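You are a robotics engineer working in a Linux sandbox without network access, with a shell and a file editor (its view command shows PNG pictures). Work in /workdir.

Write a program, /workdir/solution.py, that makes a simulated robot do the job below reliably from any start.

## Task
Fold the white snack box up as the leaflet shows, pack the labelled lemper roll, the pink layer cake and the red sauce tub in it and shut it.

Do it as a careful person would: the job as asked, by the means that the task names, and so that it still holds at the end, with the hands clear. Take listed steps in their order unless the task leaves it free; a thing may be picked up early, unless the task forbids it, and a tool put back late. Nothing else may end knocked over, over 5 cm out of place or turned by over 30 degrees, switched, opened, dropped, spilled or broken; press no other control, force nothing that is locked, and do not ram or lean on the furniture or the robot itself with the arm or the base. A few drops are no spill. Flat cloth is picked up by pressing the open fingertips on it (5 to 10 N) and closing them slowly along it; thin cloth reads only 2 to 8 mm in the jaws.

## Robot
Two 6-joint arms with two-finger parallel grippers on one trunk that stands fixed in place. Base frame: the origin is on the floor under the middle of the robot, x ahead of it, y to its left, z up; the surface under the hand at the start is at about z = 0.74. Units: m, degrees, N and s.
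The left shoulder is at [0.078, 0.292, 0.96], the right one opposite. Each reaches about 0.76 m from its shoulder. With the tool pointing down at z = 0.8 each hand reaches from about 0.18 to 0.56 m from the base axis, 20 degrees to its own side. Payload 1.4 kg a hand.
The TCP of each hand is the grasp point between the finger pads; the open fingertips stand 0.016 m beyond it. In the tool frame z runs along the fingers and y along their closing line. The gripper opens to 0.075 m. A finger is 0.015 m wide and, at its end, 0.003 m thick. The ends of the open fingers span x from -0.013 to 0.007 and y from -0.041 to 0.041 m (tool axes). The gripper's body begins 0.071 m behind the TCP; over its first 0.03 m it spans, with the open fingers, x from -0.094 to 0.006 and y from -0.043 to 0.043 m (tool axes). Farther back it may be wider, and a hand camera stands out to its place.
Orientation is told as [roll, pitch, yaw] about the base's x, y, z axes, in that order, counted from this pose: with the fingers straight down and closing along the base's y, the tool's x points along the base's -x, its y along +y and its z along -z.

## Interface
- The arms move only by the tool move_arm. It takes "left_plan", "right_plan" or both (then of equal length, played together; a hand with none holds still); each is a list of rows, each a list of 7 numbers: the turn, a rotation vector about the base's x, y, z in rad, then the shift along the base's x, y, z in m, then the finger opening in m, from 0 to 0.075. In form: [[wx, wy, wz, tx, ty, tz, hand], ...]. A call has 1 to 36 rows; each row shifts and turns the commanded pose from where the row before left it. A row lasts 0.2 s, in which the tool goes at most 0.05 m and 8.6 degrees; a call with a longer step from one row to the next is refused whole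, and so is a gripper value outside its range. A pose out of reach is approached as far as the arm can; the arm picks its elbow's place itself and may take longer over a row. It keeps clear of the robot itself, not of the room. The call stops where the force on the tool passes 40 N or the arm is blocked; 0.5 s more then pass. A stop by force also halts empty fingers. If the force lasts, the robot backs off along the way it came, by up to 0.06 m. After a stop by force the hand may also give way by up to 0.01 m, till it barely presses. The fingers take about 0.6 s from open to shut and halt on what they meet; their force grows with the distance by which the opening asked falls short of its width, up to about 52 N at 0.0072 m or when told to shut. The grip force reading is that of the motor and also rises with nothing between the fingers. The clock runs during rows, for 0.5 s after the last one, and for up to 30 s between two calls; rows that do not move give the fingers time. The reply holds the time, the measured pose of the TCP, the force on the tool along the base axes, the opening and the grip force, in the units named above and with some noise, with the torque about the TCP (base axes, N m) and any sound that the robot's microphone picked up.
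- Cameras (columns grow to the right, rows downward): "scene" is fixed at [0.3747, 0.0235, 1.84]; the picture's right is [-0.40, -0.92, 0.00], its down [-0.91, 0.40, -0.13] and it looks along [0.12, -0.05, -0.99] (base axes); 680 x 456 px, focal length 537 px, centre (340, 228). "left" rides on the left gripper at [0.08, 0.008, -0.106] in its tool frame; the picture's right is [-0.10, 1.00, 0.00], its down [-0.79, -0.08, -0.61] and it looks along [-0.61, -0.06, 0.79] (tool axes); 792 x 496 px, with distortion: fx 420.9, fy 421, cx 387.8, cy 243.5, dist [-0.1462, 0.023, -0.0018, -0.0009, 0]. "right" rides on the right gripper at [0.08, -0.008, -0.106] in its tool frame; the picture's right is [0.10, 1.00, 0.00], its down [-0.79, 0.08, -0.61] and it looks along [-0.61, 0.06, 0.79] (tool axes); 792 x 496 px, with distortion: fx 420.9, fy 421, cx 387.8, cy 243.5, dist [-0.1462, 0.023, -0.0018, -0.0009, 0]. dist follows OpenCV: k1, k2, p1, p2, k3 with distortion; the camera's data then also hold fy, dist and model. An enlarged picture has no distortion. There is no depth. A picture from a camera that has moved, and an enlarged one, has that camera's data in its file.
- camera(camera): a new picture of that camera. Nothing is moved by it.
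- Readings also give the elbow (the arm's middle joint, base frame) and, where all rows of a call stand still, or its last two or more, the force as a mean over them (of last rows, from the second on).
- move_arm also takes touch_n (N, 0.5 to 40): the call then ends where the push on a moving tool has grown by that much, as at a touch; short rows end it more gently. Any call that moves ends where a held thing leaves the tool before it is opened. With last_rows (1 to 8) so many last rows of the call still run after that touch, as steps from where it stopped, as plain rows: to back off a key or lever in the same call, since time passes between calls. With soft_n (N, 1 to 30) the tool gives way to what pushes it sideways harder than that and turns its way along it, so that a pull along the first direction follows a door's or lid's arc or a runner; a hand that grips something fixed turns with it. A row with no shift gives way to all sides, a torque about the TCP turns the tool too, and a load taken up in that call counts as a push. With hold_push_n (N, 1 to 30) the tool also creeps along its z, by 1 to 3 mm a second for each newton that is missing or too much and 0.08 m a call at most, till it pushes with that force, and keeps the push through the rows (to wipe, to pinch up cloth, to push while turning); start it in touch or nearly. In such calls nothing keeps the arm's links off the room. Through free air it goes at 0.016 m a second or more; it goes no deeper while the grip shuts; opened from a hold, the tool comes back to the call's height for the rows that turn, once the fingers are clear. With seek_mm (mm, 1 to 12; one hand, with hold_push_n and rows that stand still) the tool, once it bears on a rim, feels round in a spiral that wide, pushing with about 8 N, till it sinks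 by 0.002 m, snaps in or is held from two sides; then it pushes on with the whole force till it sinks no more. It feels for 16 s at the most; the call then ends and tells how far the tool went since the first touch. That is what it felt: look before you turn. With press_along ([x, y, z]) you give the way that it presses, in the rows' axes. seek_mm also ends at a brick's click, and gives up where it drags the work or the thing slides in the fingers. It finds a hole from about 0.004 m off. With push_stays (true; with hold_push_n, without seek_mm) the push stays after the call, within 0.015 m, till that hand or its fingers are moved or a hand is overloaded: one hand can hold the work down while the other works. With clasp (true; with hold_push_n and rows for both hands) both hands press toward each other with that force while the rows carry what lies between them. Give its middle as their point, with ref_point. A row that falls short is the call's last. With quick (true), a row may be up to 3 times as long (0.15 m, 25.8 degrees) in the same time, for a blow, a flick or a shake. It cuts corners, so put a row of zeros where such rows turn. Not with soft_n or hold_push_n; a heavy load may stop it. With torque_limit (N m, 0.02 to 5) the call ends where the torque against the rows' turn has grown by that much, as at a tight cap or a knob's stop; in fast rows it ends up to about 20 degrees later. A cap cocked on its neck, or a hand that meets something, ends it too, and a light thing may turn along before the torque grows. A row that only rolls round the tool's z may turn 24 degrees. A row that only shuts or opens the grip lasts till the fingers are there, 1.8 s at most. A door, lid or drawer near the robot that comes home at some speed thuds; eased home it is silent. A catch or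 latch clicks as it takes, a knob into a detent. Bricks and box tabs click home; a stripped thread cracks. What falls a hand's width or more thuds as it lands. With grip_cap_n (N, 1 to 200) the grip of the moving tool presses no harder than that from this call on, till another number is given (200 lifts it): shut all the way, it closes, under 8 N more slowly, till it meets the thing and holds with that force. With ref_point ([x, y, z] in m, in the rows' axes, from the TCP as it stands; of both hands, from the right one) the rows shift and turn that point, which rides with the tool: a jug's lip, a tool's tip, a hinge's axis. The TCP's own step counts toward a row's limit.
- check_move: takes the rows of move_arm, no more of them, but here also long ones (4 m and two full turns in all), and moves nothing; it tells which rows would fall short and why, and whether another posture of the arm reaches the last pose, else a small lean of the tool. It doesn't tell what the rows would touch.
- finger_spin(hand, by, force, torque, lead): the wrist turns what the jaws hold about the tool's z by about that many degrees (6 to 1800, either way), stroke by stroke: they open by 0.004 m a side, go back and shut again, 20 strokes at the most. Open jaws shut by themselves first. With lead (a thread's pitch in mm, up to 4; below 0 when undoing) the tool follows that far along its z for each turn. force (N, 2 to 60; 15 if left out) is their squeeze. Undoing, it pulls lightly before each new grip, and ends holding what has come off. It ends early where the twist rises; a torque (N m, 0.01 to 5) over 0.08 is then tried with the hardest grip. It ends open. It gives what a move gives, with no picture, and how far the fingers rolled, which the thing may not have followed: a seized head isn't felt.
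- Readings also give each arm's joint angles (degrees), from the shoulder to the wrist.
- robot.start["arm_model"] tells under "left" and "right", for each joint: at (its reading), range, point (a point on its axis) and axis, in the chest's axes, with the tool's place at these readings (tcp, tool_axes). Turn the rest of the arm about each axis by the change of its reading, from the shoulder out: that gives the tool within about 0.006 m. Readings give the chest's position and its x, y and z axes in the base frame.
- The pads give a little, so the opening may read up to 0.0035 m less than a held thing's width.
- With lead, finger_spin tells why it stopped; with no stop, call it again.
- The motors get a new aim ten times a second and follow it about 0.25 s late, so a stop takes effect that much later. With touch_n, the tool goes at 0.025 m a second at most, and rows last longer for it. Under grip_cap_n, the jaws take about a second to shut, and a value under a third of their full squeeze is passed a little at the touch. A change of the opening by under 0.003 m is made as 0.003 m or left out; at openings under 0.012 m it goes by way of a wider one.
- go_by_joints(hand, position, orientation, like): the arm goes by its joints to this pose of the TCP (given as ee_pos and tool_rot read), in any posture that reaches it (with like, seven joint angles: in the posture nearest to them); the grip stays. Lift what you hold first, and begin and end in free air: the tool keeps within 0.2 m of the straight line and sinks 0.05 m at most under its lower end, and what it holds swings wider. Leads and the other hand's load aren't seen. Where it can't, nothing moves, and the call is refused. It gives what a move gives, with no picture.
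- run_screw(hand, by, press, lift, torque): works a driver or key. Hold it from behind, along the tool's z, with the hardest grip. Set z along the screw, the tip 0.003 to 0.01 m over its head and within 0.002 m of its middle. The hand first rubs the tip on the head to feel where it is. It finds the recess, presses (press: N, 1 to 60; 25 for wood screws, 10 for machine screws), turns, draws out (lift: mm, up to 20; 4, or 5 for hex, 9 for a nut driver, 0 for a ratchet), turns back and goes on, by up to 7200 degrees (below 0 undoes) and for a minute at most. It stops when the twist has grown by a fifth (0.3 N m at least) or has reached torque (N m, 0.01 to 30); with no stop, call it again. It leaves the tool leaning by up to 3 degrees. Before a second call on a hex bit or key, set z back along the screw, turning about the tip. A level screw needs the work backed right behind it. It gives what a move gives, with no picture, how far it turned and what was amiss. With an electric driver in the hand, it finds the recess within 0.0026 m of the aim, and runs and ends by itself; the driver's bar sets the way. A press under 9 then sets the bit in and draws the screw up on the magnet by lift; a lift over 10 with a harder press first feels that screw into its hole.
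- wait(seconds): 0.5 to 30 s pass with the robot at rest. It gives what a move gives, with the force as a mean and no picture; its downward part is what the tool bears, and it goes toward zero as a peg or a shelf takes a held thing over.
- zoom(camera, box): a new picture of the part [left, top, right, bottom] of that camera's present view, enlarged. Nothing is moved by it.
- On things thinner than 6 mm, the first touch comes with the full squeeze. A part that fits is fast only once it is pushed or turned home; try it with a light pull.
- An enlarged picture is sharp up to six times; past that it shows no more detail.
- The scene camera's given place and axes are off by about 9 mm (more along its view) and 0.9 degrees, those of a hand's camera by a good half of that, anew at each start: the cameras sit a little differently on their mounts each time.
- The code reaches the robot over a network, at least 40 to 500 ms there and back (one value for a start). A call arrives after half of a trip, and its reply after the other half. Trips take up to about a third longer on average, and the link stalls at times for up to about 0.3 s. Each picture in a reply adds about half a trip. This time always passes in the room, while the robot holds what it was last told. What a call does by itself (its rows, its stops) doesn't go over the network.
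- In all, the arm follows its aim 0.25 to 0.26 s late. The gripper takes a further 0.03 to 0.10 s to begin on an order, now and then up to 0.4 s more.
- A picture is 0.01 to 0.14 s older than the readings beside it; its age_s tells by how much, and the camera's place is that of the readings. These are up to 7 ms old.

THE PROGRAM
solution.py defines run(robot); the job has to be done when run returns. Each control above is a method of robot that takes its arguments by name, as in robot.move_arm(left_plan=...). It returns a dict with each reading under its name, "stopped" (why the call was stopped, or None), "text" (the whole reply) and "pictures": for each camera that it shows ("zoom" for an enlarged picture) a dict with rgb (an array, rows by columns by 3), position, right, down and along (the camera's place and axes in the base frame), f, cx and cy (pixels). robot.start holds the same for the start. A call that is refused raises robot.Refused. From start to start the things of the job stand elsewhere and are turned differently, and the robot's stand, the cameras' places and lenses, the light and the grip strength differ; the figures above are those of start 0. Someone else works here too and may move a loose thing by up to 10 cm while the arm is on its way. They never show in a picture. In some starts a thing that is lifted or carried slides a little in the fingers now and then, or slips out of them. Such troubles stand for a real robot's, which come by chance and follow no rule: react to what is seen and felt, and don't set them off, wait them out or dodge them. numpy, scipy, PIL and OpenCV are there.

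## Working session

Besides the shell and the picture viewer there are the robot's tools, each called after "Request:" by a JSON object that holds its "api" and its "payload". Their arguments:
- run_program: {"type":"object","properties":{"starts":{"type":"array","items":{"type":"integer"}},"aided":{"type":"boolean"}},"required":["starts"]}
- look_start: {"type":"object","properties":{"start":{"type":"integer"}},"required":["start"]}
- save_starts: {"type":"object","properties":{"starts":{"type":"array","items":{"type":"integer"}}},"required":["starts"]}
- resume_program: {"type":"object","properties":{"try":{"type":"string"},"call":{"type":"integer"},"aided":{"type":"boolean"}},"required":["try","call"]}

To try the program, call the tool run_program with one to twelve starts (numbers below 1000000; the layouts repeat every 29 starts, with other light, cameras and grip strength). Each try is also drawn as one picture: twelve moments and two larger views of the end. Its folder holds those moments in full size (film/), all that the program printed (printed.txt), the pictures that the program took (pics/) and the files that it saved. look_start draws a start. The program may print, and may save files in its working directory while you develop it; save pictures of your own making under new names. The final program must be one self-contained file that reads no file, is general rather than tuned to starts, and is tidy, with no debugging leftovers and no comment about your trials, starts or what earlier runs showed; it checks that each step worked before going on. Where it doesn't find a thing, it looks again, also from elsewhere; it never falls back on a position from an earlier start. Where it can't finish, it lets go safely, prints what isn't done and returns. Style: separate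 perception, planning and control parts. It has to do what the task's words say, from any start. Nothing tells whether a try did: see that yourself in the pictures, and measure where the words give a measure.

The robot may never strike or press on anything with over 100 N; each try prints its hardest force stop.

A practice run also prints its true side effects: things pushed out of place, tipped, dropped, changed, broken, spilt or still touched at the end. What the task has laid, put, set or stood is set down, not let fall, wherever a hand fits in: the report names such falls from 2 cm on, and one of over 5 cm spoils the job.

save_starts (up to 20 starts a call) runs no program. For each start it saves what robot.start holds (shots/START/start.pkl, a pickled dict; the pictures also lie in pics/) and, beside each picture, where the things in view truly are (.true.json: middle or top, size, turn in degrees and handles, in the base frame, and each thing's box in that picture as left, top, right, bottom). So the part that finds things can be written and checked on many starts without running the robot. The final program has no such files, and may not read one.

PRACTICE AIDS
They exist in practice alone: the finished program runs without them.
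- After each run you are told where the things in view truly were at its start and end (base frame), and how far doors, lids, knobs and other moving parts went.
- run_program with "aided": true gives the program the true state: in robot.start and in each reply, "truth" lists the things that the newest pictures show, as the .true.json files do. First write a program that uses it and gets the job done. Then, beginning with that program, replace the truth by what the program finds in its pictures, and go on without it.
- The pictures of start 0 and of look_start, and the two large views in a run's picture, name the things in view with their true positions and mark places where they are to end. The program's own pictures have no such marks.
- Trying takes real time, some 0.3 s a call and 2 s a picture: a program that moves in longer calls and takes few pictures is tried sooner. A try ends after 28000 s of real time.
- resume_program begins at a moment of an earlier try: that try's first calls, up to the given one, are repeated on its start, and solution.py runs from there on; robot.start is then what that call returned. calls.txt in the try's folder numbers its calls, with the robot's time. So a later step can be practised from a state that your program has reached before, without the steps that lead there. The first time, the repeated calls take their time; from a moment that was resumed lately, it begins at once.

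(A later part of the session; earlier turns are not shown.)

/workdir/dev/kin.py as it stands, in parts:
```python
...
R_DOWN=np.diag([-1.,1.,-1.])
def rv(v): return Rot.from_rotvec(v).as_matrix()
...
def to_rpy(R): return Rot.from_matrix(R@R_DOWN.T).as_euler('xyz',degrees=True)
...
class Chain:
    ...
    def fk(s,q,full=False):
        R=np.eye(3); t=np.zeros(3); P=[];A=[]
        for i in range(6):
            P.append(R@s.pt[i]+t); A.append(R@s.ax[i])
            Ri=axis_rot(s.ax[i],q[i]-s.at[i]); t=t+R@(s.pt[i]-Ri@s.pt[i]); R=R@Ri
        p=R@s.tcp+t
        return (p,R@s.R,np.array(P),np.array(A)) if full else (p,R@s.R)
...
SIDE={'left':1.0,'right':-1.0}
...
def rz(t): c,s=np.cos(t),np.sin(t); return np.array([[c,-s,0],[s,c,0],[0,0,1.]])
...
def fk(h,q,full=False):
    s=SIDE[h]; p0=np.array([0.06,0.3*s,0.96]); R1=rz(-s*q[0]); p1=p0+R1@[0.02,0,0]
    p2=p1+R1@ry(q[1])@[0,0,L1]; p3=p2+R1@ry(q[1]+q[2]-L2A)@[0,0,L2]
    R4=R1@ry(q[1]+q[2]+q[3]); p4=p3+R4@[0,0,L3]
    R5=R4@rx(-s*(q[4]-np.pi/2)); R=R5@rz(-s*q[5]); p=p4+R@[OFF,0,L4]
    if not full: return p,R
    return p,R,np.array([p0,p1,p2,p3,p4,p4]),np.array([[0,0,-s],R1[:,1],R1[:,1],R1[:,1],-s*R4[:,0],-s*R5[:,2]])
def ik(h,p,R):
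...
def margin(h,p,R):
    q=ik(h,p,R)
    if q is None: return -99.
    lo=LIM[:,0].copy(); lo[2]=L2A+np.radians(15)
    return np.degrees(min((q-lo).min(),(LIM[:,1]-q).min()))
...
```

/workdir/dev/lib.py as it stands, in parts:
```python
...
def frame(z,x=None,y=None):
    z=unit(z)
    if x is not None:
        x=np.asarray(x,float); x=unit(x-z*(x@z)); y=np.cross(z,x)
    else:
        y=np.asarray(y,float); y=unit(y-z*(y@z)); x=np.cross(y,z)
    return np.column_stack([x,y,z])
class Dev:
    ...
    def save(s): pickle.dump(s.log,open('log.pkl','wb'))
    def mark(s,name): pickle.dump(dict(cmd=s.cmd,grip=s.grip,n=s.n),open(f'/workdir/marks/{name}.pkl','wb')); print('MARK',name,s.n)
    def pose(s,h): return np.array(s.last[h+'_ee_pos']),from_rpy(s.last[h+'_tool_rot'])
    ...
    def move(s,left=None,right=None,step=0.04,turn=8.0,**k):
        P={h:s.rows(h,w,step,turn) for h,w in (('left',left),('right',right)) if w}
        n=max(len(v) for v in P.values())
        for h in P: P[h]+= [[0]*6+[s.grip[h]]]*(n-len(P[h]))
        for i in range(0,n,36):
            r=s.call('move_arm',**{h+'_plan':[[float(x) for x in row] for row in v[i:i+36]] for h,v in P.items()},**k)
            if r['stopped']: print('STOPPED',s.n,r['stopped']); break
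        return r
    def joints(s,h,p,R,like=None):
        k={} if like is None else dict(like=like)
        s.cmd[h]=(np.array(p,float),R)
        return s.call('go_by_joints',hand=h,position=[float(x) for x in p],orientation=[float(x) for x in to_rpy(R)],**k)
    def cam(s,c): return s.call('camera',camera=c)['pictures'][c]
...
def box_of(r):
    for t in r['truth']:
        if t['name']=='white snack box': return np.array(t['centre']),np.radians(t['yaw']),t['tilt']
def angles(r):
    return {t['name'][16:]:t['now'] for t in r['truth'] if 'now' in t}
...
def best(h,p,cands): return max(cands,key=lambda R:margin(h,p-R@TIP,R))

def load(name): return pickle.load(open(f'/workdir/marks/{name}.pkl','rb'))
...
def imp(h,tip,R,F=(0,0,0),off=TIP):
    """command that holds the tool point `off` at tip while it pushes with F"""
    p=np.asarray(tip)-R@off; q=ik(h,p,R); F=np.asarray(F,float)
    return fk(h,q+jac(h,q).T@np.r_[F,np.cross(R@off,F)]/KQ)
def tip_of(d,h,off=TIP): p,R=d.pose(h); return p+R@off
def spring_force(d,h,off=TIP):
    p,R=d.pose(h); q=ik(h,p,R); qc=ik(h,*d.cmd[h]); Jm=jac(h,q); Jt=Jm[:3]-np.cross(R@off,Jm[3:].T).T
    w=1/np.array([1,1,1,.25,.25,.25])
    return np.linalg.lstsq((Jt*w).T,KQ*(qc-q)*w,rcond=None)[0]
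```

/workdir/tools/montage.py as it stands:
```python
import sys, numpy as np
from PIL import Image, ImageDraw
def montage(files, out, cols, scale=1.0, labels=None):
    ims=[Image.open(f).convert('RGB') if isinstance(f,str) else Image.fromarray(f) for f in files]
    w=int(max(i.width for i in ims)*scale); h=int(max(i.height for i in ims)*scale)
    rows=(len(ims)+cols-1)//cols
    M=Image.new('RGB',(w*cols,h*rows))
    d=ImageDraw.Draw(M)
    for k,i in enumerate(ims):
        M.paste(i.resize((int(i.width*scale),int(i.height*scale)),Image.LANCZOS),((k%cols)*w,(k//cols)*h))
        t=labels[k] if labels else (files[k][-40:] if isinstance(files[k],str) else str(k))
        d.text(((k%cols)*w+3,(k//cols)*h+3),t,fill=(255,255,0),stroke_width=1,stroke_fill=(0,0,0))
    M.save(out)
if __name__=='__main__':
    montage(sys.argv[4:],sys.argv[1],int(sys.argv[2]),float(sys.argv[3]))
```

```bash
cd /workdir
ls runs/005_start4/pics | head -50; python - <<'EOF'
import pickle,numpy as np
L=pickle.load(open('/workdir/runs/005_start4/log.pkl','rb'))
for i,(n,k,r,p,c) in enumerate(L):
    if 'left_ee_pos' in r: print(i,n,r['left_ee_pos'],r['left_tool_rot'],r['left_opening'],r['right_ee_pos'],r['right_tool_rot'],r['right_opening'])
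    else: print(i,n,k)
EOF
```

```text
000_left.json
000_left.png
000_right.json
000_right.png
000_scene.json
000_scene.png
002_zoom.json
002_zoom.png
003_zoom.json
003_zoom.png
004_zoom.json
004_zoom.png
005_zoom.json
005_zoom.png
006_zoom.json
006_zoom.png
007_zoom.json
007_zoom.png
008_zoom.json
008_zoom.png
012_zoom.json
012_zoom.png
013_zoom.json
013_zoom.png
015_zoom.json
015_zoom.png
018_zoom.json
018_zoom.png
019_zoom.json
019_zoom.png
021_zoom.json
021_zoom.png
022_zoom.json
022_zoom.png
025_zoom.json
025_zoom.png
026_right.json
026_right.png
028_zoom.json
028_zoom.png
029_zoom.json
029_zoom.png
032_zoom.json
032_zoom.png
034_zoom.json
034_zoom.png
035_zoom.json
035_zoom.png
038_zoom.json
038_zoom.png
0 move_arm [0.292, 0.4186, 0.9872] [0.7, -0.3, 0.2] 0.0749 [0.25, -0.6018, 1.0007] [-0.6, 0.2, -0.2] 0.0749
1 zoom {'camera': 'scene', 'box': [195, 68, 588, 332]}
2 zoom {'camera': 'scene', 'box': [365, 234, 518, 337]}
3 zoom {'camera': 'scene', 'box': [238, 209, 389, 309]}
4 zoom {'camera': 'scene', 'box': [379, 168, 526, 266]}
5 zoom {'camera': 'scene', 'box': [258, 144, 402, 241]}
6 zoom {'camera': 'scene', 'box': [368, 102, 508, 196]}
7 zoom {'camera': 'scene', 'box': [300, 90, 439, 183]}
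8 move_arm [0.2919, 0.4188, 0.9872] [0.7, -0.3, 0.3] 0.0749 [0.4207, -0.2988, 1.0516] [-58.0, -89.9, 58.4] 0.0749
9 move_arm [0.292, 0.4186, 0.9872] [0.7, -0.3, 0.3] 0.0749 [0.4499, -0.052, 1.0488] [21.4, -89.6, 9.0] 0.0749
10 zoom {'camera': 'scene', 'box': [273, 135, 505, 290]}
11 zoom {'camera': 'scene', 'box': [310, 174, 411, 242]}
12 move_arm [0.292, 0.4186, 0.9872] [0.7, -0.3, 0.3] 0.0749 [0.4505, -0.0502, 1.0519] [-90.0, -45.3, 121.0] 0.0749
13 zoom {'camera': 'scene', 'box': [273, 135, 505, 290]}
14 move_arm [0.292, 0.4186, 0.9872] [0.7, -0.3, 0.3] 0.0749 [0.4508, -0.049, 1.0521] [-90.1, -0.2, 121.1] 0.0749
15 zoom {'camera': 'scene', 'box': [273, 135, 505, 290]}
16 zoom {'camera': 'scene', 'box': [310, 174, 411, 242]}
17 move_arm [0.292, 0.4186, 0.9872] [0.7, -0.3, 0.3] 0.0749 [0.4498, -0.049, 1.0476] [-34.8, -89.6, 65.6] 0.0749
18 zoom {'camera': 'scene', 'box': [273, 135, 505, 290]}
19 zoom {'camera': 'scene', 'box': [310, 174, 411, 242]}
20 move_arm [0.292, 0.4186, 0.9872] [0.7, -0.3, 0.3] 0.0749 [0.4504, -0.0502, 1.0516] [90.1, 0.0, -59.1] 0.0749
21 zoom {'camera': 'scene', 'box': [273, 135, 505, 290]}
22 camera {'camera': 'right'}
23 move_arm [0.292, 0.4186, 0.9872] [0.7, -0.3, 0.3] 0.0749 [0.4502, -0.0496, 1.0468] [42.6, -89.5, -11.6] 0.0
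24 zoom {'camera': 'scene', 'box': [273, 135, 505, 290]}
25 zoom {'camera': 'scene', 'box': [310, 174, 411, 242]}
26 move_arm [0.292, 0.4186, 0.9872] [0.7, -0.3, 0.3] 0.0749 [0.4511, -0.0505, 1.0541] [-90.1, -45.4, 121.2] 0.0
27 zoom {'camera': 'scene', 'box': [273, 135, 505, 290]}
28 move_arm [0.292, 0.4186, 0.9872] [0.7, -0.3, 0.3] 0.0749 [0.4515, -0.0481, 1.0528] [-90.1, -0.2, 121.1] 0.0
29 zoom {'camera': 'scene', 'box': [273, 135, 505, 290]}
30 zoom {'camera': 'scene', 'box': [310, 174, 411, 242]}
31 move_arm [0.292, 0.4186, 0.9872] [0.7, -0.3, 0.3] 0.0749 [0.4506, -0.0493, 1.0466] [-27.8, -89.4, 58.7] 0.0
32 zoom {'camera': 'scene', 'box': [273, 135, 505, 290]}
33 zoom {'camera': 'scene', 'box': [310, 174, 411, 242]}
34 move_arm [0.292, 0.4186, 0.9872] [0.7, -0.3, 0.3] 0.0749 [0.4507, -0.0491, 1.0527] [90.2, -0.3, -59.1] 0.0
35 zoom {'camera': 'scene', 'box': [273, 135, 505, 290]}
36 camera {'camera': 'right'}
```

```bash
cd /workdir; P=runs/005_start4/pics; python tools/montage.py view/a.png 3 0.95 $P/012_zoom.png $P/015_zoom.png $P/018_zoom.png $P/021_zoom.png $P/025_zoom.png $P/032_zoom.png
```

```text
(no output)
```

View /workdir/view/a.png

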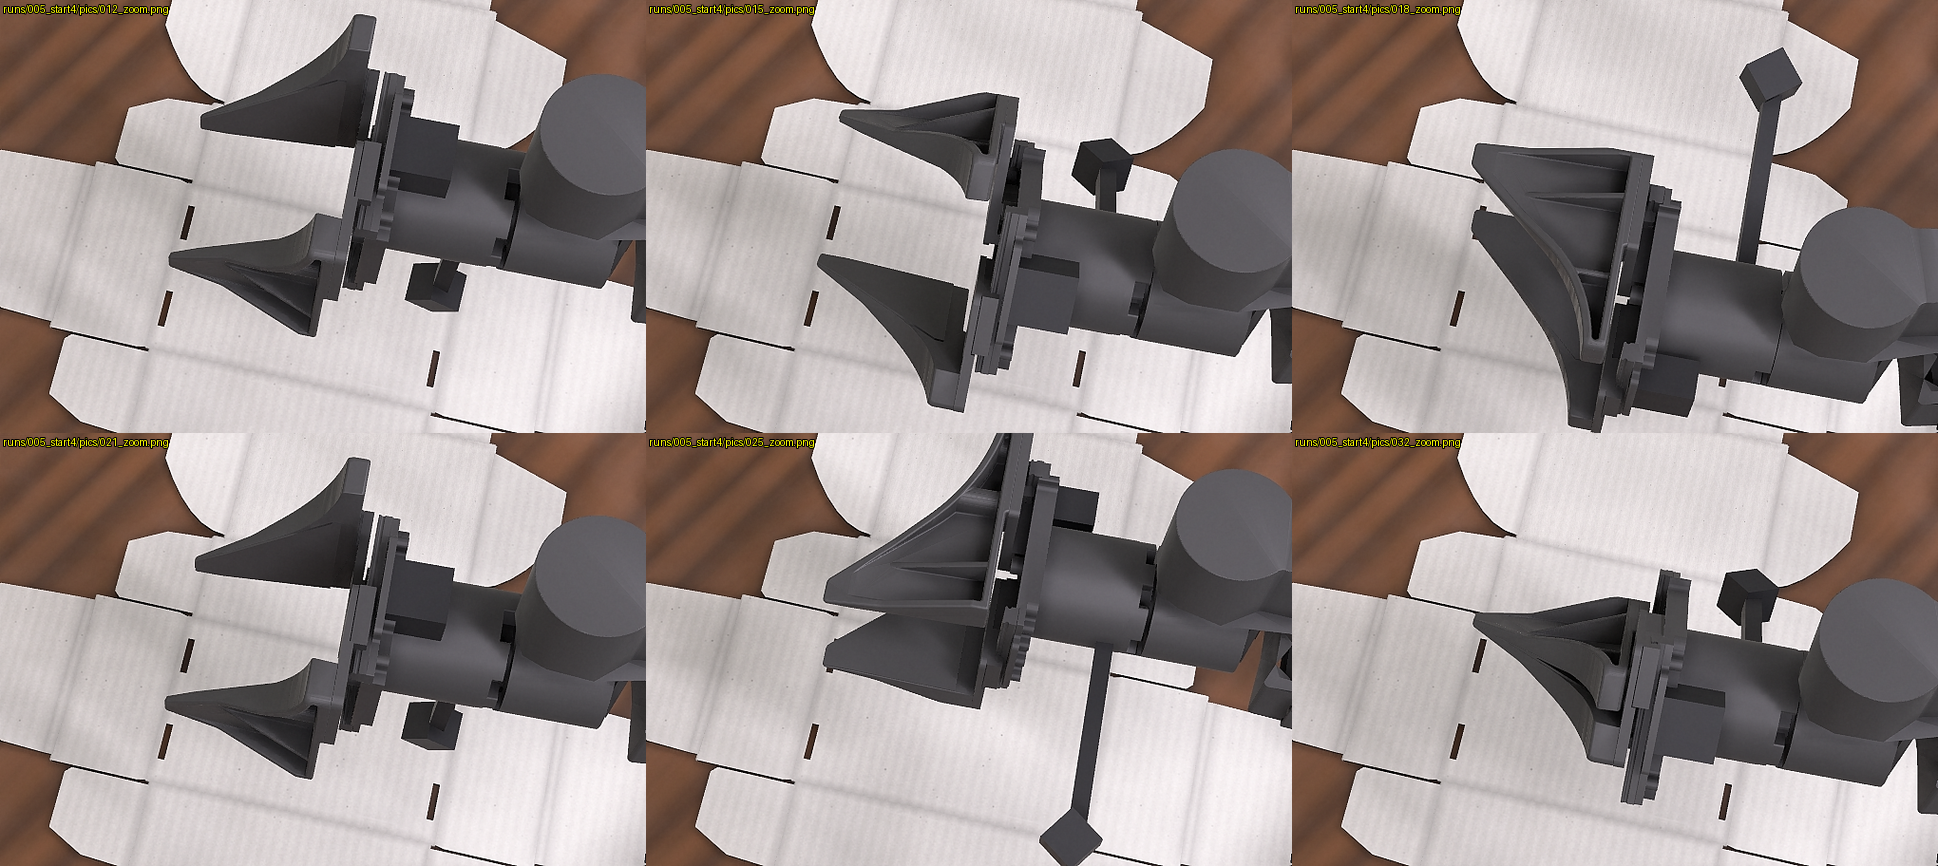

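```bash
cd /workdir; cat > solution.py <<'EOF'
import sys; sys.path.insert(0,'/workdir/dev')
from lib import *
np.set_printoptions(precision=4,suppress=True,linewidth=200)
def run(robot):
    d=Dev(robot); up=np.array([0,0,1.]); h='right'; o='left'
    sc=robot.start['pictures']['scene']
    c,a,_=box_of(robot.start); B=rz(a); c[2]=0.74
    W=lambda x,y,z: c+B@[x,y,z]
    R=best(h,W(0,0.05,0),[frame(-up,y=s*B[:,0]) for s in (1,-1)]); p=W(0,0.05,0.003)
    def show(r): b=box_of(r); print(d.n,(tip_of(d,h)).round(4),to_rpy(d.pose(h)[1]).round(1),spring_force(d,h).round(1),b[0],np.degrees(b[1]).round(1))
    d.move(**{h:[imp(h,p+0.05*up,R)]})
    show(d.move(**{h:[imp(h,p,R),imp(h,p,R,-6*up)]},step=0.01))
    for i in range(1,4): show(d.move(**{h:[imp(h,p+[-0.02*i,0,0],R,-6*up)]},step=0.005))
    p=p+[-0.06,0,0]
    for i in range(1,4): show(d.move(**{h:[imp(h,p,rz(np.radians(-12*i))@R,-6*up)]},step=0.005,turn=3))
    R=rz(np.radians(-36))@R
    for i in range(1,4): show(d.move(**{h:[imp(h,p+[0.02*i,0,0],R,-15*up)]},step=0.005))
    p=p+[0.06,0,0]
    for i in range(1,4): show(d.move(**{h:[imp(h,p,rz(np.radians(12*i))@R,-15*up)]},step=0.005,turn=3))
    d.save()
EOF
```

```text
(no output)
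```

Request:
{"api": "run_program", "payload": {"starts": [28], "aided": true}}

```text
start 28: the program ran to its end; ended at 24 s after 14 calls; force stops 0; side effects: sb box back is still touched; picture: runs/022_start28/film.png
truly, at the start (base frame, m): white snack box middle [0.458, -0.008, 0.741], turned 179.0 degrees; labelled lemper roll middle [0.538, 0.311, 0.757], turned -80.0 degrees; white snack box inside top [0.458, -0.012, 0.743], turned 179.0 degrees; pink layer cake middle [0.326, 0.187, 0.751], turned 53.0 degrees; red sauce tub middle [0.518, -0.384, 0.753], turned -85.0 degrees; white snack box right lid wing middle [0.343, -0.192, 0.741], turned to 0.0 degrees (shut 90.0, open 0.0); white snack box right back ear middle [0.334, -0.097, 0.741], turned to 0.0 degrees (shut 90.0, open 0.0); white snack box lid middle [0.454, -0.194, 0.741], turned to -0.0 degrees (shut 90.0, open 0.0); white snack box back wall middle [0.456, -0.102, 0.741], turned to -0.0 degrees (shut 90.0, open 0.0); white snack box tuck flap middle [0.452, -0.283, 0.741], turned to -0.0 degrees (shut 90.0, open 0.0); white snack box right front ear middle [0.338, 0.088, 0.741], turned to -0.0 degrees (shut 90.0, open 0.0); white snack box right outer wall middle [0.327, -0.005, 0.741], turned to 0.0 degrees (shut 90.0, open 0.0); white snack box right wall top middle [0.292, -0.004, 0.741], turned to 0.0 degrees (shut 90.0, open 0.0); white snack box right inner wall middle [0.256, -0.003, 0.741], turned to 0.0 degrees (shut 90.0, open 0.0); white snack box left lid wing middle [0.565, -0.197, 0.741], turned to 0.0 degrees (shut 90.0, open 0.0); white snack box front wall middle [0.461, 0.086, 0.741], turned to 0.0 degrees (shut 90.0, open 0.0)
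truly, at the end (base frame, m): white snack box middle [0.425, -0.001, 0.742], turned 179.0 degrees; labelled lemper roll middle [0.538, 0.311, 0.757], turned -80.0 degrees; white snack box inside top [0.425, -0.005, 0.743], turned 179.0 degrees; pink layer cake middle [0.326, 0.187, 0.751], turned 53.0 degrees; red sauce tub middle [0.518, -0.384, 0.753], turned -85.0 degrees; white snack box back wall middle [0.423, -0.095, 0.741], turned to 0.0 degrees (shut 90.0, open 0.0); white snack box lid middle [0.421, -0.188, 0.741], turned to 0.0 degrees (shut 90.0, open 0.0); white snack box right back ear middle [0.3, -0.091, 0.742], turned to 0.0 degrees (shut 90.0, open 0.0); white snack box right lid wing middle [0.309, -0.186, 0.742], turned to 0.0 degrees (shut 90.0, open 0.0); white snack box left back ear middle [0.545, -0.097, 0.742], turned to 0.0 degrees (shut 90.0, open 0.0); white snack box right outer wall middle [0.294, 0.002, 0.742], turned to 0.0 degrees (shut 90.0, open 0.0); white snack box left lid wing middle [0.532, -0.191, 0.742], turned to 0.0 degrees (shut 90.0, open 0.0); white snack box left outer wall middle [0.556, -0.004, 0.742], turned to 0.0 degrees (shut 90.0, open 0.0); white snack box right wall top middle [0.258, 0.003, 0.742], turned to -0.0 degrees (shut 90.0, open 0.0); white snack box front wall middle [0.428, 0.093, 0.742], turned to 0.0 degrees (shut 90.0, open 0.0); white snack box tuck flap middle [0.418, -0.276, 0.742], turned to -0.0 degrees (shut 90.0, open 0.0)
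truly, parts that move: white snack box right lid wing turns from 90 (shut) to 0 (open) degrees: 0 at the start, 0 to 0 on the way, 0 at the end; white snack box right back ear turns from 90 (shut) to 0 (open) degrees: 0 at the start, 0 to 0 on the way, 0 at the end; white snack box lid turns from 90 (shut) to 0 (open) degrees: -0 at the start, -0 to -0 on the way, 0 at the end; white snack box back wall turns from 90 (shut) to 0 (open) degrees: -0 at the start, -0 to -0 on the way, 0 at the end; white snack box tuck flap turns from 90 (shut) to 0 (open) degrees: -0 at the start, -0 to -0 on the way, -0 at the end; white snack box right front ear turns from 90 (shut) to 0 (open) degrees: -0 at the start, -0 to -0 on the way, -0 at the end; white snack box right outer wall turns from 90 (shut) to 0 (open) degrees: 0 at the start, 0 to 0 on the way, 0 at the end; white snack box right wall top turns from 90 (shut) to 0 (open) degrees: 0 at the start, 0 to 0 on the way, -0 at the end
2 [ 0.458  -0.0566  0.744 ] [ 0.1 -0.3 88.9] [ 0.2 -0.1 -6.4] [ 0.458 -0.008  0.741] 179.0
3 [ 0.4551 -0.0563  0.7459] [-2.8 -1.2 89.2] [-1.8  0.3 -5.7] [ 0.458 -0.007  0.741] 179.0
4 [ 0.438  -0.0539  0.7458] [-3.4 -1.3 89.5] [-2.2  0.2 -5.5] [ 0.445 -0.005  0.741] 179.0
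5 [ 0.4185 -0.0524  0.7464] [-3.9 -1.5 89.5] [-2.3  0.1 -5.6] [ 0.43  -0.005  0.741] 179.0
6 [ 0.4114 -0.0582  0.7457] [-2.8 -0.6 77.6] [-1.7  0.6 -6.1] [ 0.425 -0.003  0.741] 179.0
7 [ 0.4074 -0.0632  0.7455] [-1.9  0.1 65.8] [-1.3  1.1 -6.5] [ 0.424 -0.002  0.741] 179.0
8 [ 0.4018 -0.0677  0.7454] [-1.3  1.2 53.9] [-0.7  1.5 -6.9] [ 0.423 -0.001  0.741] 179.0
9 [ 0.4024 -0.0683  0.7428] [ 2.1  3.4 53.7] [  1.    0.5 -15.4] [ 0.423 -0.001  0.741] 179.0
10 [ 0.4048 -0.0696  0.7434] [ 2.9  6.4 53.1] [  2.2   0.2 -15.8] [ 0.423 -0.001  0.742] 179.0
11 [ 0.4081 -0.0698  0.745 ] [ 4.4  9.4 52.8] [  3.6  -0.  -16.3] [ 0.425 -0.001  0.742] 179.0
12 [ 0.4062 -0.0753  0.7465] [ 7.   9.4 63. ] [  3.8   0.3 -17.2] [ 0.425 -0.001  0.742] 179.0
13 [ 0.4044 -0.0827  0.7471] [ 8.6  9.1 74.9] [  3.7   0.9 -17.6] [ 0.425 -0.001  0.742] 179.0
14 [ 0.4046 -0.0904  0.7481] [10.5  8.4 86.6] [  3.5   1.6 -18.3] [ 0.425 -0.001  0.742] 179.0
```

```bash
cd /workdir
cat > solution.py <<'EOF'
import sys; sys.path.insert(0,'/workdir/dev')
from lib import *
np.set_printoptions(precision=4,suppress=True,linewidth=200)
def run(robot):
    d=Dev(robot); up=np.array([0,0,1.]); h='right'
    sc=robot.start['pictures']['scene']
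    c,a,_=box_of(robot.start); B=rz(a); c[2]=0.74
    W=lambda x,y,z: c+B@[x,y,z]
    n=B[:,1]
    def ori(L): lam=np.radians(L); return frame(n*np.sin(lam)-up*np.cos(lam),x=x0)
    m=[]
    for s in (1,-1): x0=s*B[:,0]; m.append([margin(h,W(0.03,-0.09,0.03),ori(L)) for L in (10,-45)])
    x0=B[:,0]*(1 if min(m[0])>min(m[1]) else -1); print(m)
    sg=-1 if ori(15)[2,1]>0 else 1
    rear=np.array([0,0.0375*sg,0.016]); front=np.array([0,-0.039*sg,0.016])
    def ang(): A=angles(d.last); return [A.get(k) for k in ('front wall','right front ear','left front ear')]
    def show(r): print(d.n,((tip_of(d,h,rear)-c)@B*1e3).round(1),((tip_of(d,h,front)-c)@B*1e3).round(1),(spring_force(d,h,front)@B).round(1),r[h+'_opening'],r[h+'_grip_force'],ang(),box_of(r) and box_of(r)[0])
    t0=W(0.03,-0.136,0)
    d.move(**{h:[imp(h,t0+0.1*up,ori(10),off=rear),imp(h,t0+0.03*up,ori(10),off=rear)]})
    d.cam('scene')
    show(d.move(**{h:[imp(h,t0,ori(10),[0,0,-3],rear)]},step=0.005))
    t0=tip_of(d,h,rear)
    show(d.move(**{h:[imp(h,t0+n*0.014,ori(10),n*3-3*up,rear)]},step=0.005))
    t0=tip_of(d,h,rear)
    show(d.move(**{h:[imp(h,t0,ori(2),-3*up,rear)]},step=0.005,turn=3))
    t0=tip_of(d,h,rear); R=ori(2)
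    show(d.move(**{h:[imp(h,t0,R,-20*up,rear)[0:2] if 0 else imp(h,t0+R@((rear*0.2+front*0.8)-rear),R,-20*up,rear*0.2+front*0.8)]},step=0.005))
    d.cam(h); d.mark('a')
    d.grip[h]=0.05
    show(d.move(**{h:[(None,None,0.05)]*5},grip_cap_n=10))
    tf=tip_of(d,h,front)
    for L in (-5,-10,-15,-20,-25,-30,-35,-40):
        show(d.move(**{h:[imp(h,tf,ori(L),-20*up,front)]},turn=3))
    d.cam(h); d.mark('b')
    d.save()
EOF
```

```text
(no output)
```

Request:
{"api": "run_program", "payload": {"starts": [22], "aided": true}}

```text
start 22: the program ran to its end; ended at 22 s after 17 calls; force stops 0; side effects: sb box is still touched; picture: runs/023_start22/film.png
truly, at the start (base frame, m): white snack box middle [0.43, -0.215, 0.741], turned 9.0 degrees; labelled lemper roll middle [0.301, 0.141, 0.757], turned 118.0 degrees; white snack box inside top [0.43, -0.211, 0.743], turned 9.0 degrees; pink layer cake middle [0.562, 0.156, 0.751], turned -134.0 degrees; red sauce tub middle [0.539, -0.519, 0.753], turned -57.0 degrees; white snack box left lid wing middle [0.293, -0.046, 0.741], turned to 0.0 degrees (shut 90.0, open 0.0); white snack box tuck flap middle [0.39, 0.057, 0.741], turned to -0.0 degrees (shut 90.0, open 0.0); white snack box left outer wall middle [0.301, -0.235, 0.741], turned to -0.0 degrees (shut 90.0, open 0.0); white snack box left front ear middle [0.323, -0.325, 0.741], turned to -0.0 degrees (shut 90.0, open 0.0); white snack box left wall top middle [0.265, -0.24, 0.741], turned to 0.0 degrees (shut 90.0, open 0.0); white snack box lid middle [0.403, -0.031, 0.741], turned to -0.0 degrees (shut 90.0, open 0.0); white snack box front wall middle [0.444, -0.308, 0.741], turned to 0.0 degrees (shut 90.0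, open 0.0); white snack box left inner wall middle [0.231, -0.245, 0.741], turned to 0.0 degrees (shut 90.0, open 0.0); white snack box left back ear middle [0.296, -0.142, 0.741], turned to 0.0 degrees (shut 90.0, open 0.0); white snack box back wall middle [0.417, -0.122, 0.741], turned to -0.0 degrees (shut 90.0, open 0.0); white snack box right lid wing middle [0.513, -0.013, 0.741], turned to 0.0 degrees (shut 90.0, open 0.0)
truly, at the end (base frame, m): white snack box middle [0.43, -0.209, 0.742], turned 9.0 degrees; labelled lemper roll middle [0.301, 0.141, 0.757], turned 118.0 degrees; white snack box inside top [0.43, -0.205, 0.743], turned 9.0 degrees; pink layer cake middle [0.562, 0.156, 0.751], turned -134.0 degrees; red sauce tub middle [0.539, -0.519, 0.753], turned -57.0 degrees; white snack box front wall middle [0.446, -0.301, 0.741], turned to 0.0 degrees (shut 90.0, open 0.0); white snack box right front ear middle [0.566, -0.28, 0.742], turned to 0.0 degrees (shut 90.0, open 0.0); white snack box right outer wall middle [0.56, -0.188, 0.742], turned to 0.0 degrees (shut 90.0, open 0.0); white snack box left front ear middle [0.325, -0.32, 0.742], turned to 0.0 degrees (shut 90.0, open 0.0); white snack box right wall top middle [0.595, -0.182, 0.742], turned to 0.0 degrees (shut 90.0, open 0.0); white snack box back wall middle [0.415, -0.116, 0.742], turned to -0.0 degrees (shut 90.0, open 0.0); white snack box left outer wall middle [0.301, -0.23, 0.742], turned to 0.0 degrees (shut 90.0, open 0.0); white snack box right back ear middle [0.536, -0.098, 0.742], turned to 0.0 degrees (shut 90.0, open 0.0); white snack box right inner wall middle [0.63, -0.176, 0.742], turned to 0.0 degrees (shut 90.0, open 0.0); white snack box left wall top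 middle [0.266, -0.236, 0.742], turned to -0.0 degrees (shut 90.0, open 0.0); white snack box left back ear middle [0.295, -0.137, 0.742], turned to 0.0 degrees (shut 90.0, open 0.0)
truly, parts that move: white snack box left lid wing turns from 90 (shut) to 0 (open) degrees: 0 at the start, 0 to 0 on the way, 0 at the end; white snack box tuck flap turns from 90 (shut) to 0 (open) degrees: -0 at the start, -0 to -0 on the way, -0 at the end; white snack box left outer wall turns from 90 (shut) to 0 (open) degrees: -0 at the start, -0 to -0 on the way, 0 at the end; white snack box left front ear turns from 90 (shut) to 0 (open) degrees: -0 at the start, -0 to -0 on the way, 0 at the end; white snack box left wall top turns from 90 (shut) to 0 (open) degrees: 0 at the start, 0 to 0 on the way, -0 at the end; white snack box lid turns from 90 (shut) to 0 (open) degrees: -0 at the start, -0 to -0 on the way, -0 at the end; white snack box front wall turns from 90 (shut) to 0 (open) degrees: 0 at the start, 0 to 0 on the way, 0 at the end; white snack box left inner wall turns from 90 (shut) to 0 (open) degrees: 0 at the start, 0 to 0 on the way, 0 at the end
[[np.float64(-47.50991884748915), np.float64(-50.28176112593566)], [np.float64(34.29940050289989), np.float64(36.24420250585045)]]
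3 [  27.8 -135.    -0.3] [ 27.9 -59.6  13. ] [ 0.2  0.7 -2.6] 0.0748 0.0 [0.0, -0.0, -0.0] [ 0.43  -0.215  0.741]
4 [  28.3 -123.2   -0.2] [ 28.4 -47.9  12.9] [ 0.2  4.4 -3. ] 0.075 0.1 [0.0, -0.0, -0.0] [ 0.43  -0.215  0.741]
5 [  29.2 -118.     0.2] [ 29.3 -41.6   5.6] [-0.  -0.1 -3.9] 0.075 0.1 [0.0, 0.0, 0.0] [ 0.43  -0.207  0.742]
6 [  27.5 -118.6    1.5] [ 27.7 -42.1   5. ] [  0.1   1.4 -20.6] 0.0748 0.1 [0.0, 0.0, 0.0] [ 0.43  -0.207  0.741]
MARK a 7
8 [  28.  -113.4    1.1] [ 28.  -37.    4.8] [  0.    0.7 -20.2] 0.0499 2.3 [0.0, 0.0, 0.0] [ 0.43  -0.209  0.742]
9 [  27.6 -113.4    9. ] [ 27.  -37.2   2. ] [ -0.   -0.  -18.9] 0.0493 0.1 [0.0, 0.0, 0.0] [ 0.43  -0.209  0.742]
10 [  27.4 -112.    13.4] [ 27.1 -36.6   0.2] [ -0.1  -0.1 -18.2] 0.0493 0.0 [0.0, 0.0, 0.0] [ 0.43  -0.209  0.742]
11 [  27.5 -111.    18.2] [ 27.  -37.2  -1.7] [ -0.2   0.2 -17.4] 0.0491 0.0 [0.0, 0.0, 0.0] [ 0.43  -0.209  0.742]
12 [  26.7 -109.5   23. ] [ 26.8 -37.7  -3.2] [ -0.2   0.4 -16.7] 0.0491 0.0 [0.0, 0.0, 0.0] [ 0.43  -0.209  0.742]
13 [  27.1 -107.6   27.4] [ 27.  -38.3  -4.9] [ -0.3   0.8 -16.1] 0.0488 0.1 [0.0, 0.0, 0.0] [ 0.43  -0.209  0.742]
14 [  26.5 -105.6   32.1] [ 26.9 -39.3  -6. ] [ -0.3   1.2 -15.7] 0.0486 0.0 [0.0, 0.0, 0.0] [ 0.43  -0.209  0.742]
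15 [  27.3 -103.3   36.7] [ 27.4 -40.5  -7. ] [ -0.4   1.7 -15.4] 0.0484 0.1 [0.0, 0.0, 0.0] [ 0.43  -0.209  0.742]
16 [  27.5 -100.3   41.2] [ 27.9 -41.6  -7.9] [ -0.5   2.3 -15.1] 0.0484 0.1 [0.0, 0.0, 0.0] [ 0.43  -0.209  0.742]
MARK b 17
```

```bash
cd /workdir; P=runs/023_start22/pics; ls $P; python tools/montage.py view/a.png 2 1.0 $P/00[1-9]*_right.png $P/01*_right.png
```

```text
000_left.json
000_left.png
000_right.json
000_right.png
000_scene.json
000_scene.png
002_scene.json
002_scene.png
008_right.json
008_right.png
020_right.json
020_right.pngTraceback (most recent call last):
  File "/workdir/tools/montage.py", line 15, in <module>
    montage(sys.argv[4:],sys.argv[1],int(sys.argv[2]),float(sys.argv[3]))
    ~~~~~~~^^^^^^^^^^^^^^^^^^^^^^^^^^^^^^^^^^^^^^^^^^^^^^^^^^^^^^^^^^^^^^
  File "/workdir/tools/montage.py", line 4, in montage
    ims=[Image.open(f).convert('RGB') if isinstance(f,str) else Image.fromarray(f) for f in files]
         ~~~~~~~~~~^^^
    fp = builtins.open(filename, "rb")
FileNotFoundError: [Errno 2] No such file or directory: 'runs/023_start22/pics/01*_right.png'
```

View /workdir/view/a.png

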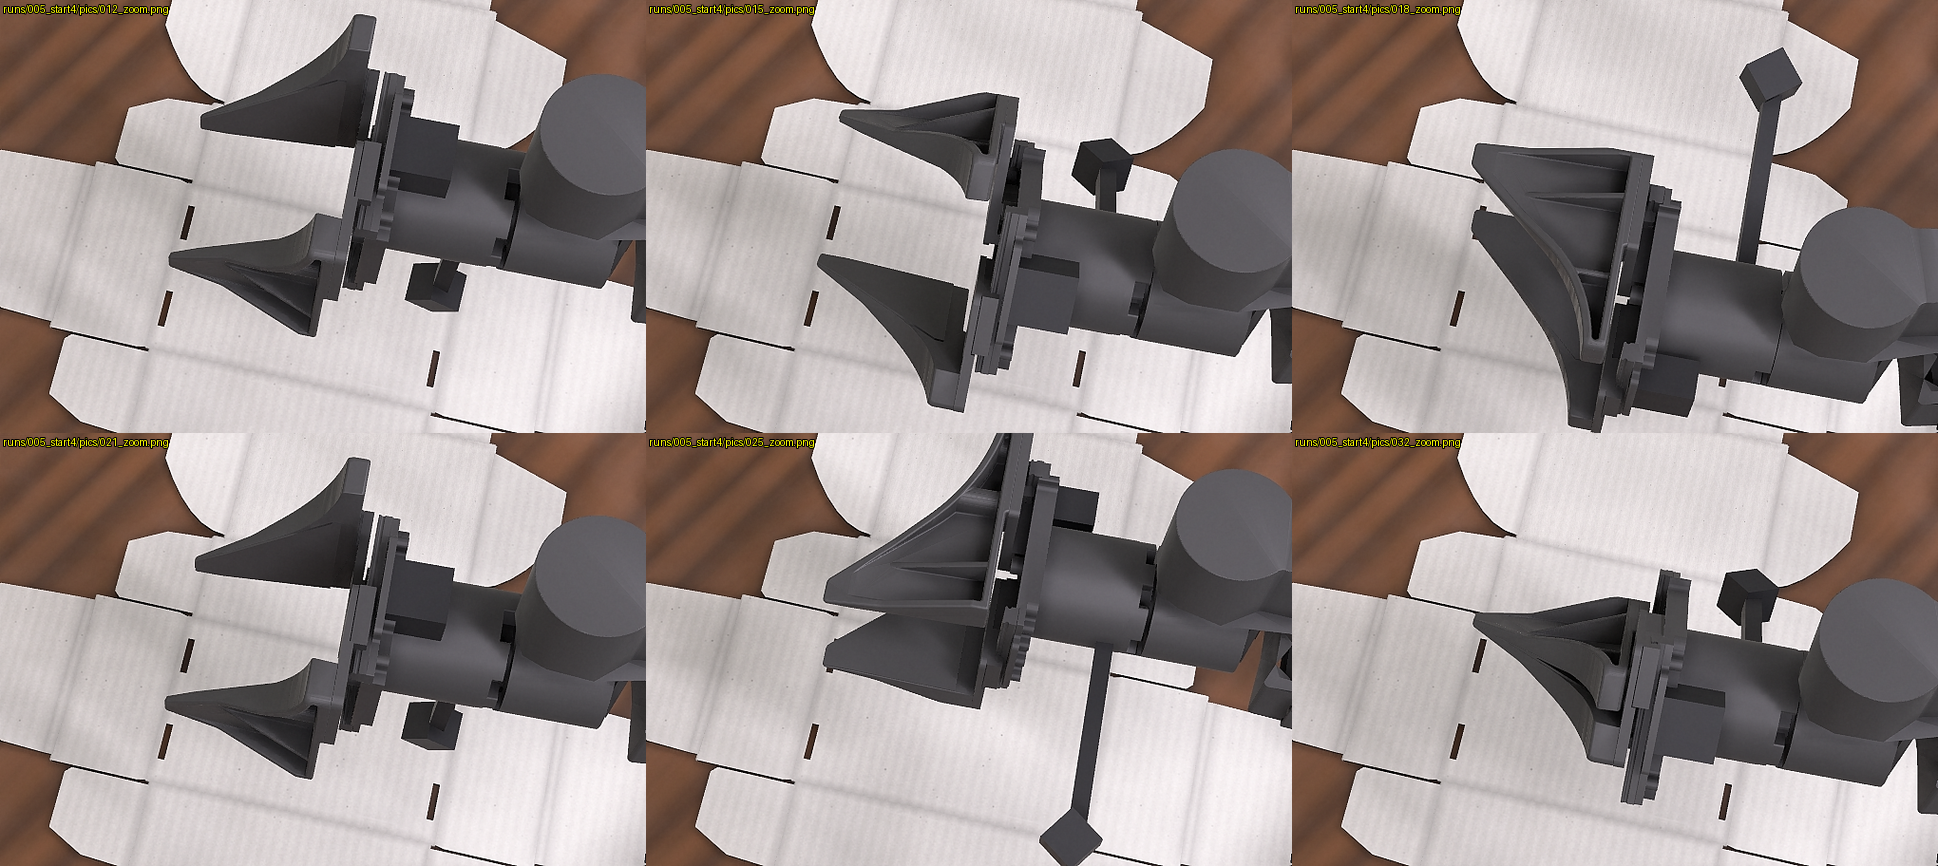

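```bash
cd /workdir; P=runs/023_start22/pics; python tools/montage.py view/a.png 2 1.0 $P/008_right.png $P/020_right.png
```

```text
(no output)
```

View /workdir/view/a.png

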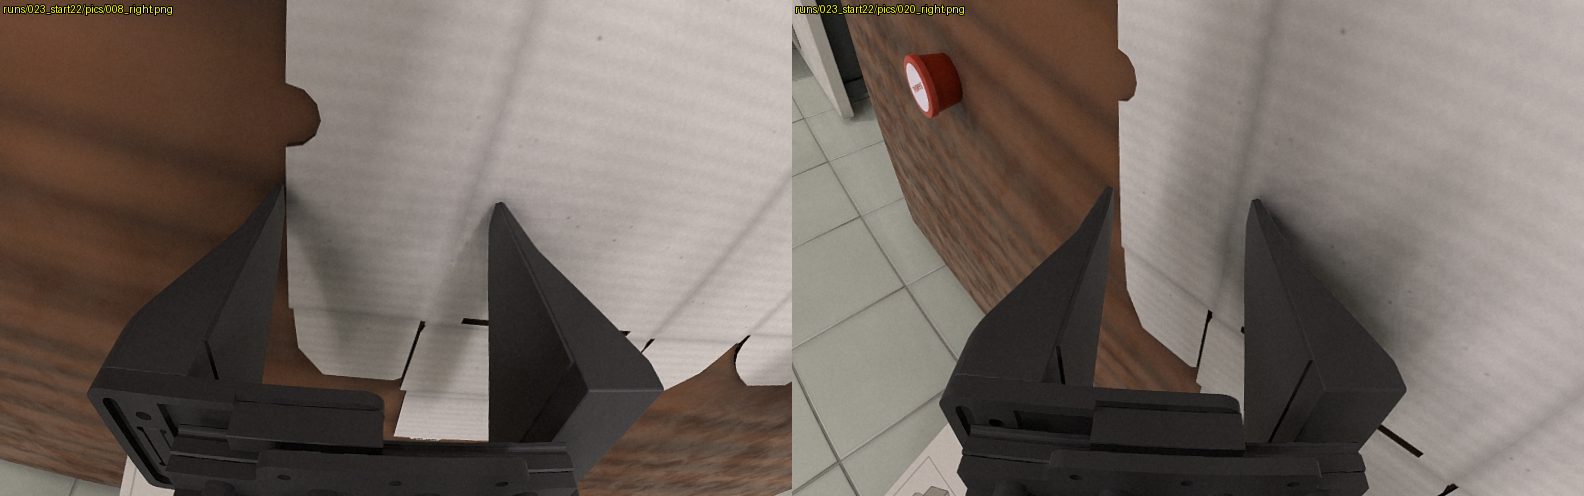

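```bash
cd /workdir; cat > solution.py <<'EOF'
import sys; sys.path.insert(0,'/workdir/dev')
from lib import *
np.set_printoptions(precision=4,suppress=True,linewidth=200)
def run(robot):
    d=Dev(robot); up=np.array([0,0,1.]); rng=np.random.default_rng(1)
    c,a,_=box_of(robot.start)
    for h in H: d.joints(h,[0.3,0.3*SIDE[h],0.95],R_DOWN)
    d.cam('scene')
    for h in H:
        n=0
        while n<14:
            p=c+[rng.uniform(-0.12,0.1),rng.uniform(-0.12,0.12)+0.05*SIDE[h],0]; p[2]=0.74+rng.uniform(0.07,0.16)
            R=rv([rng.uniform(-.6,.6),rng.uniform(-.6,.2),0])@rz(rng.uniform(-2,2))@R_DOWN
            if margin(h,p,R)<12 or (p+R@[0.09,0,-0.12])[2]<0.82 or (p+R@[-0.094,0,-0.07])[2]<0.8: continue
            q0=ik(h,*d.cmd[h]); q1=ik(h,p,R); way=[fk(h,q0+(q1-q0)*t) for t in np.linspace(0,1,7)[1:]]
            if min(w[0][2] for w in way)<0.805 or min(w[0][0] for w in way)<0.25: continue
            n+=1
            d.move(**{h:way}); d.cam(h)
            if n%2:
                p=p+rng.normal(0,0.008,3); d.move(**{h:[(p,R)]},step=0.005); d.cam(h)
        d.joints(h,[0.3,0.3*SIDE[h],0.95],R_DOWN)
    d.save()
EOF
```

```text
(no output)
```

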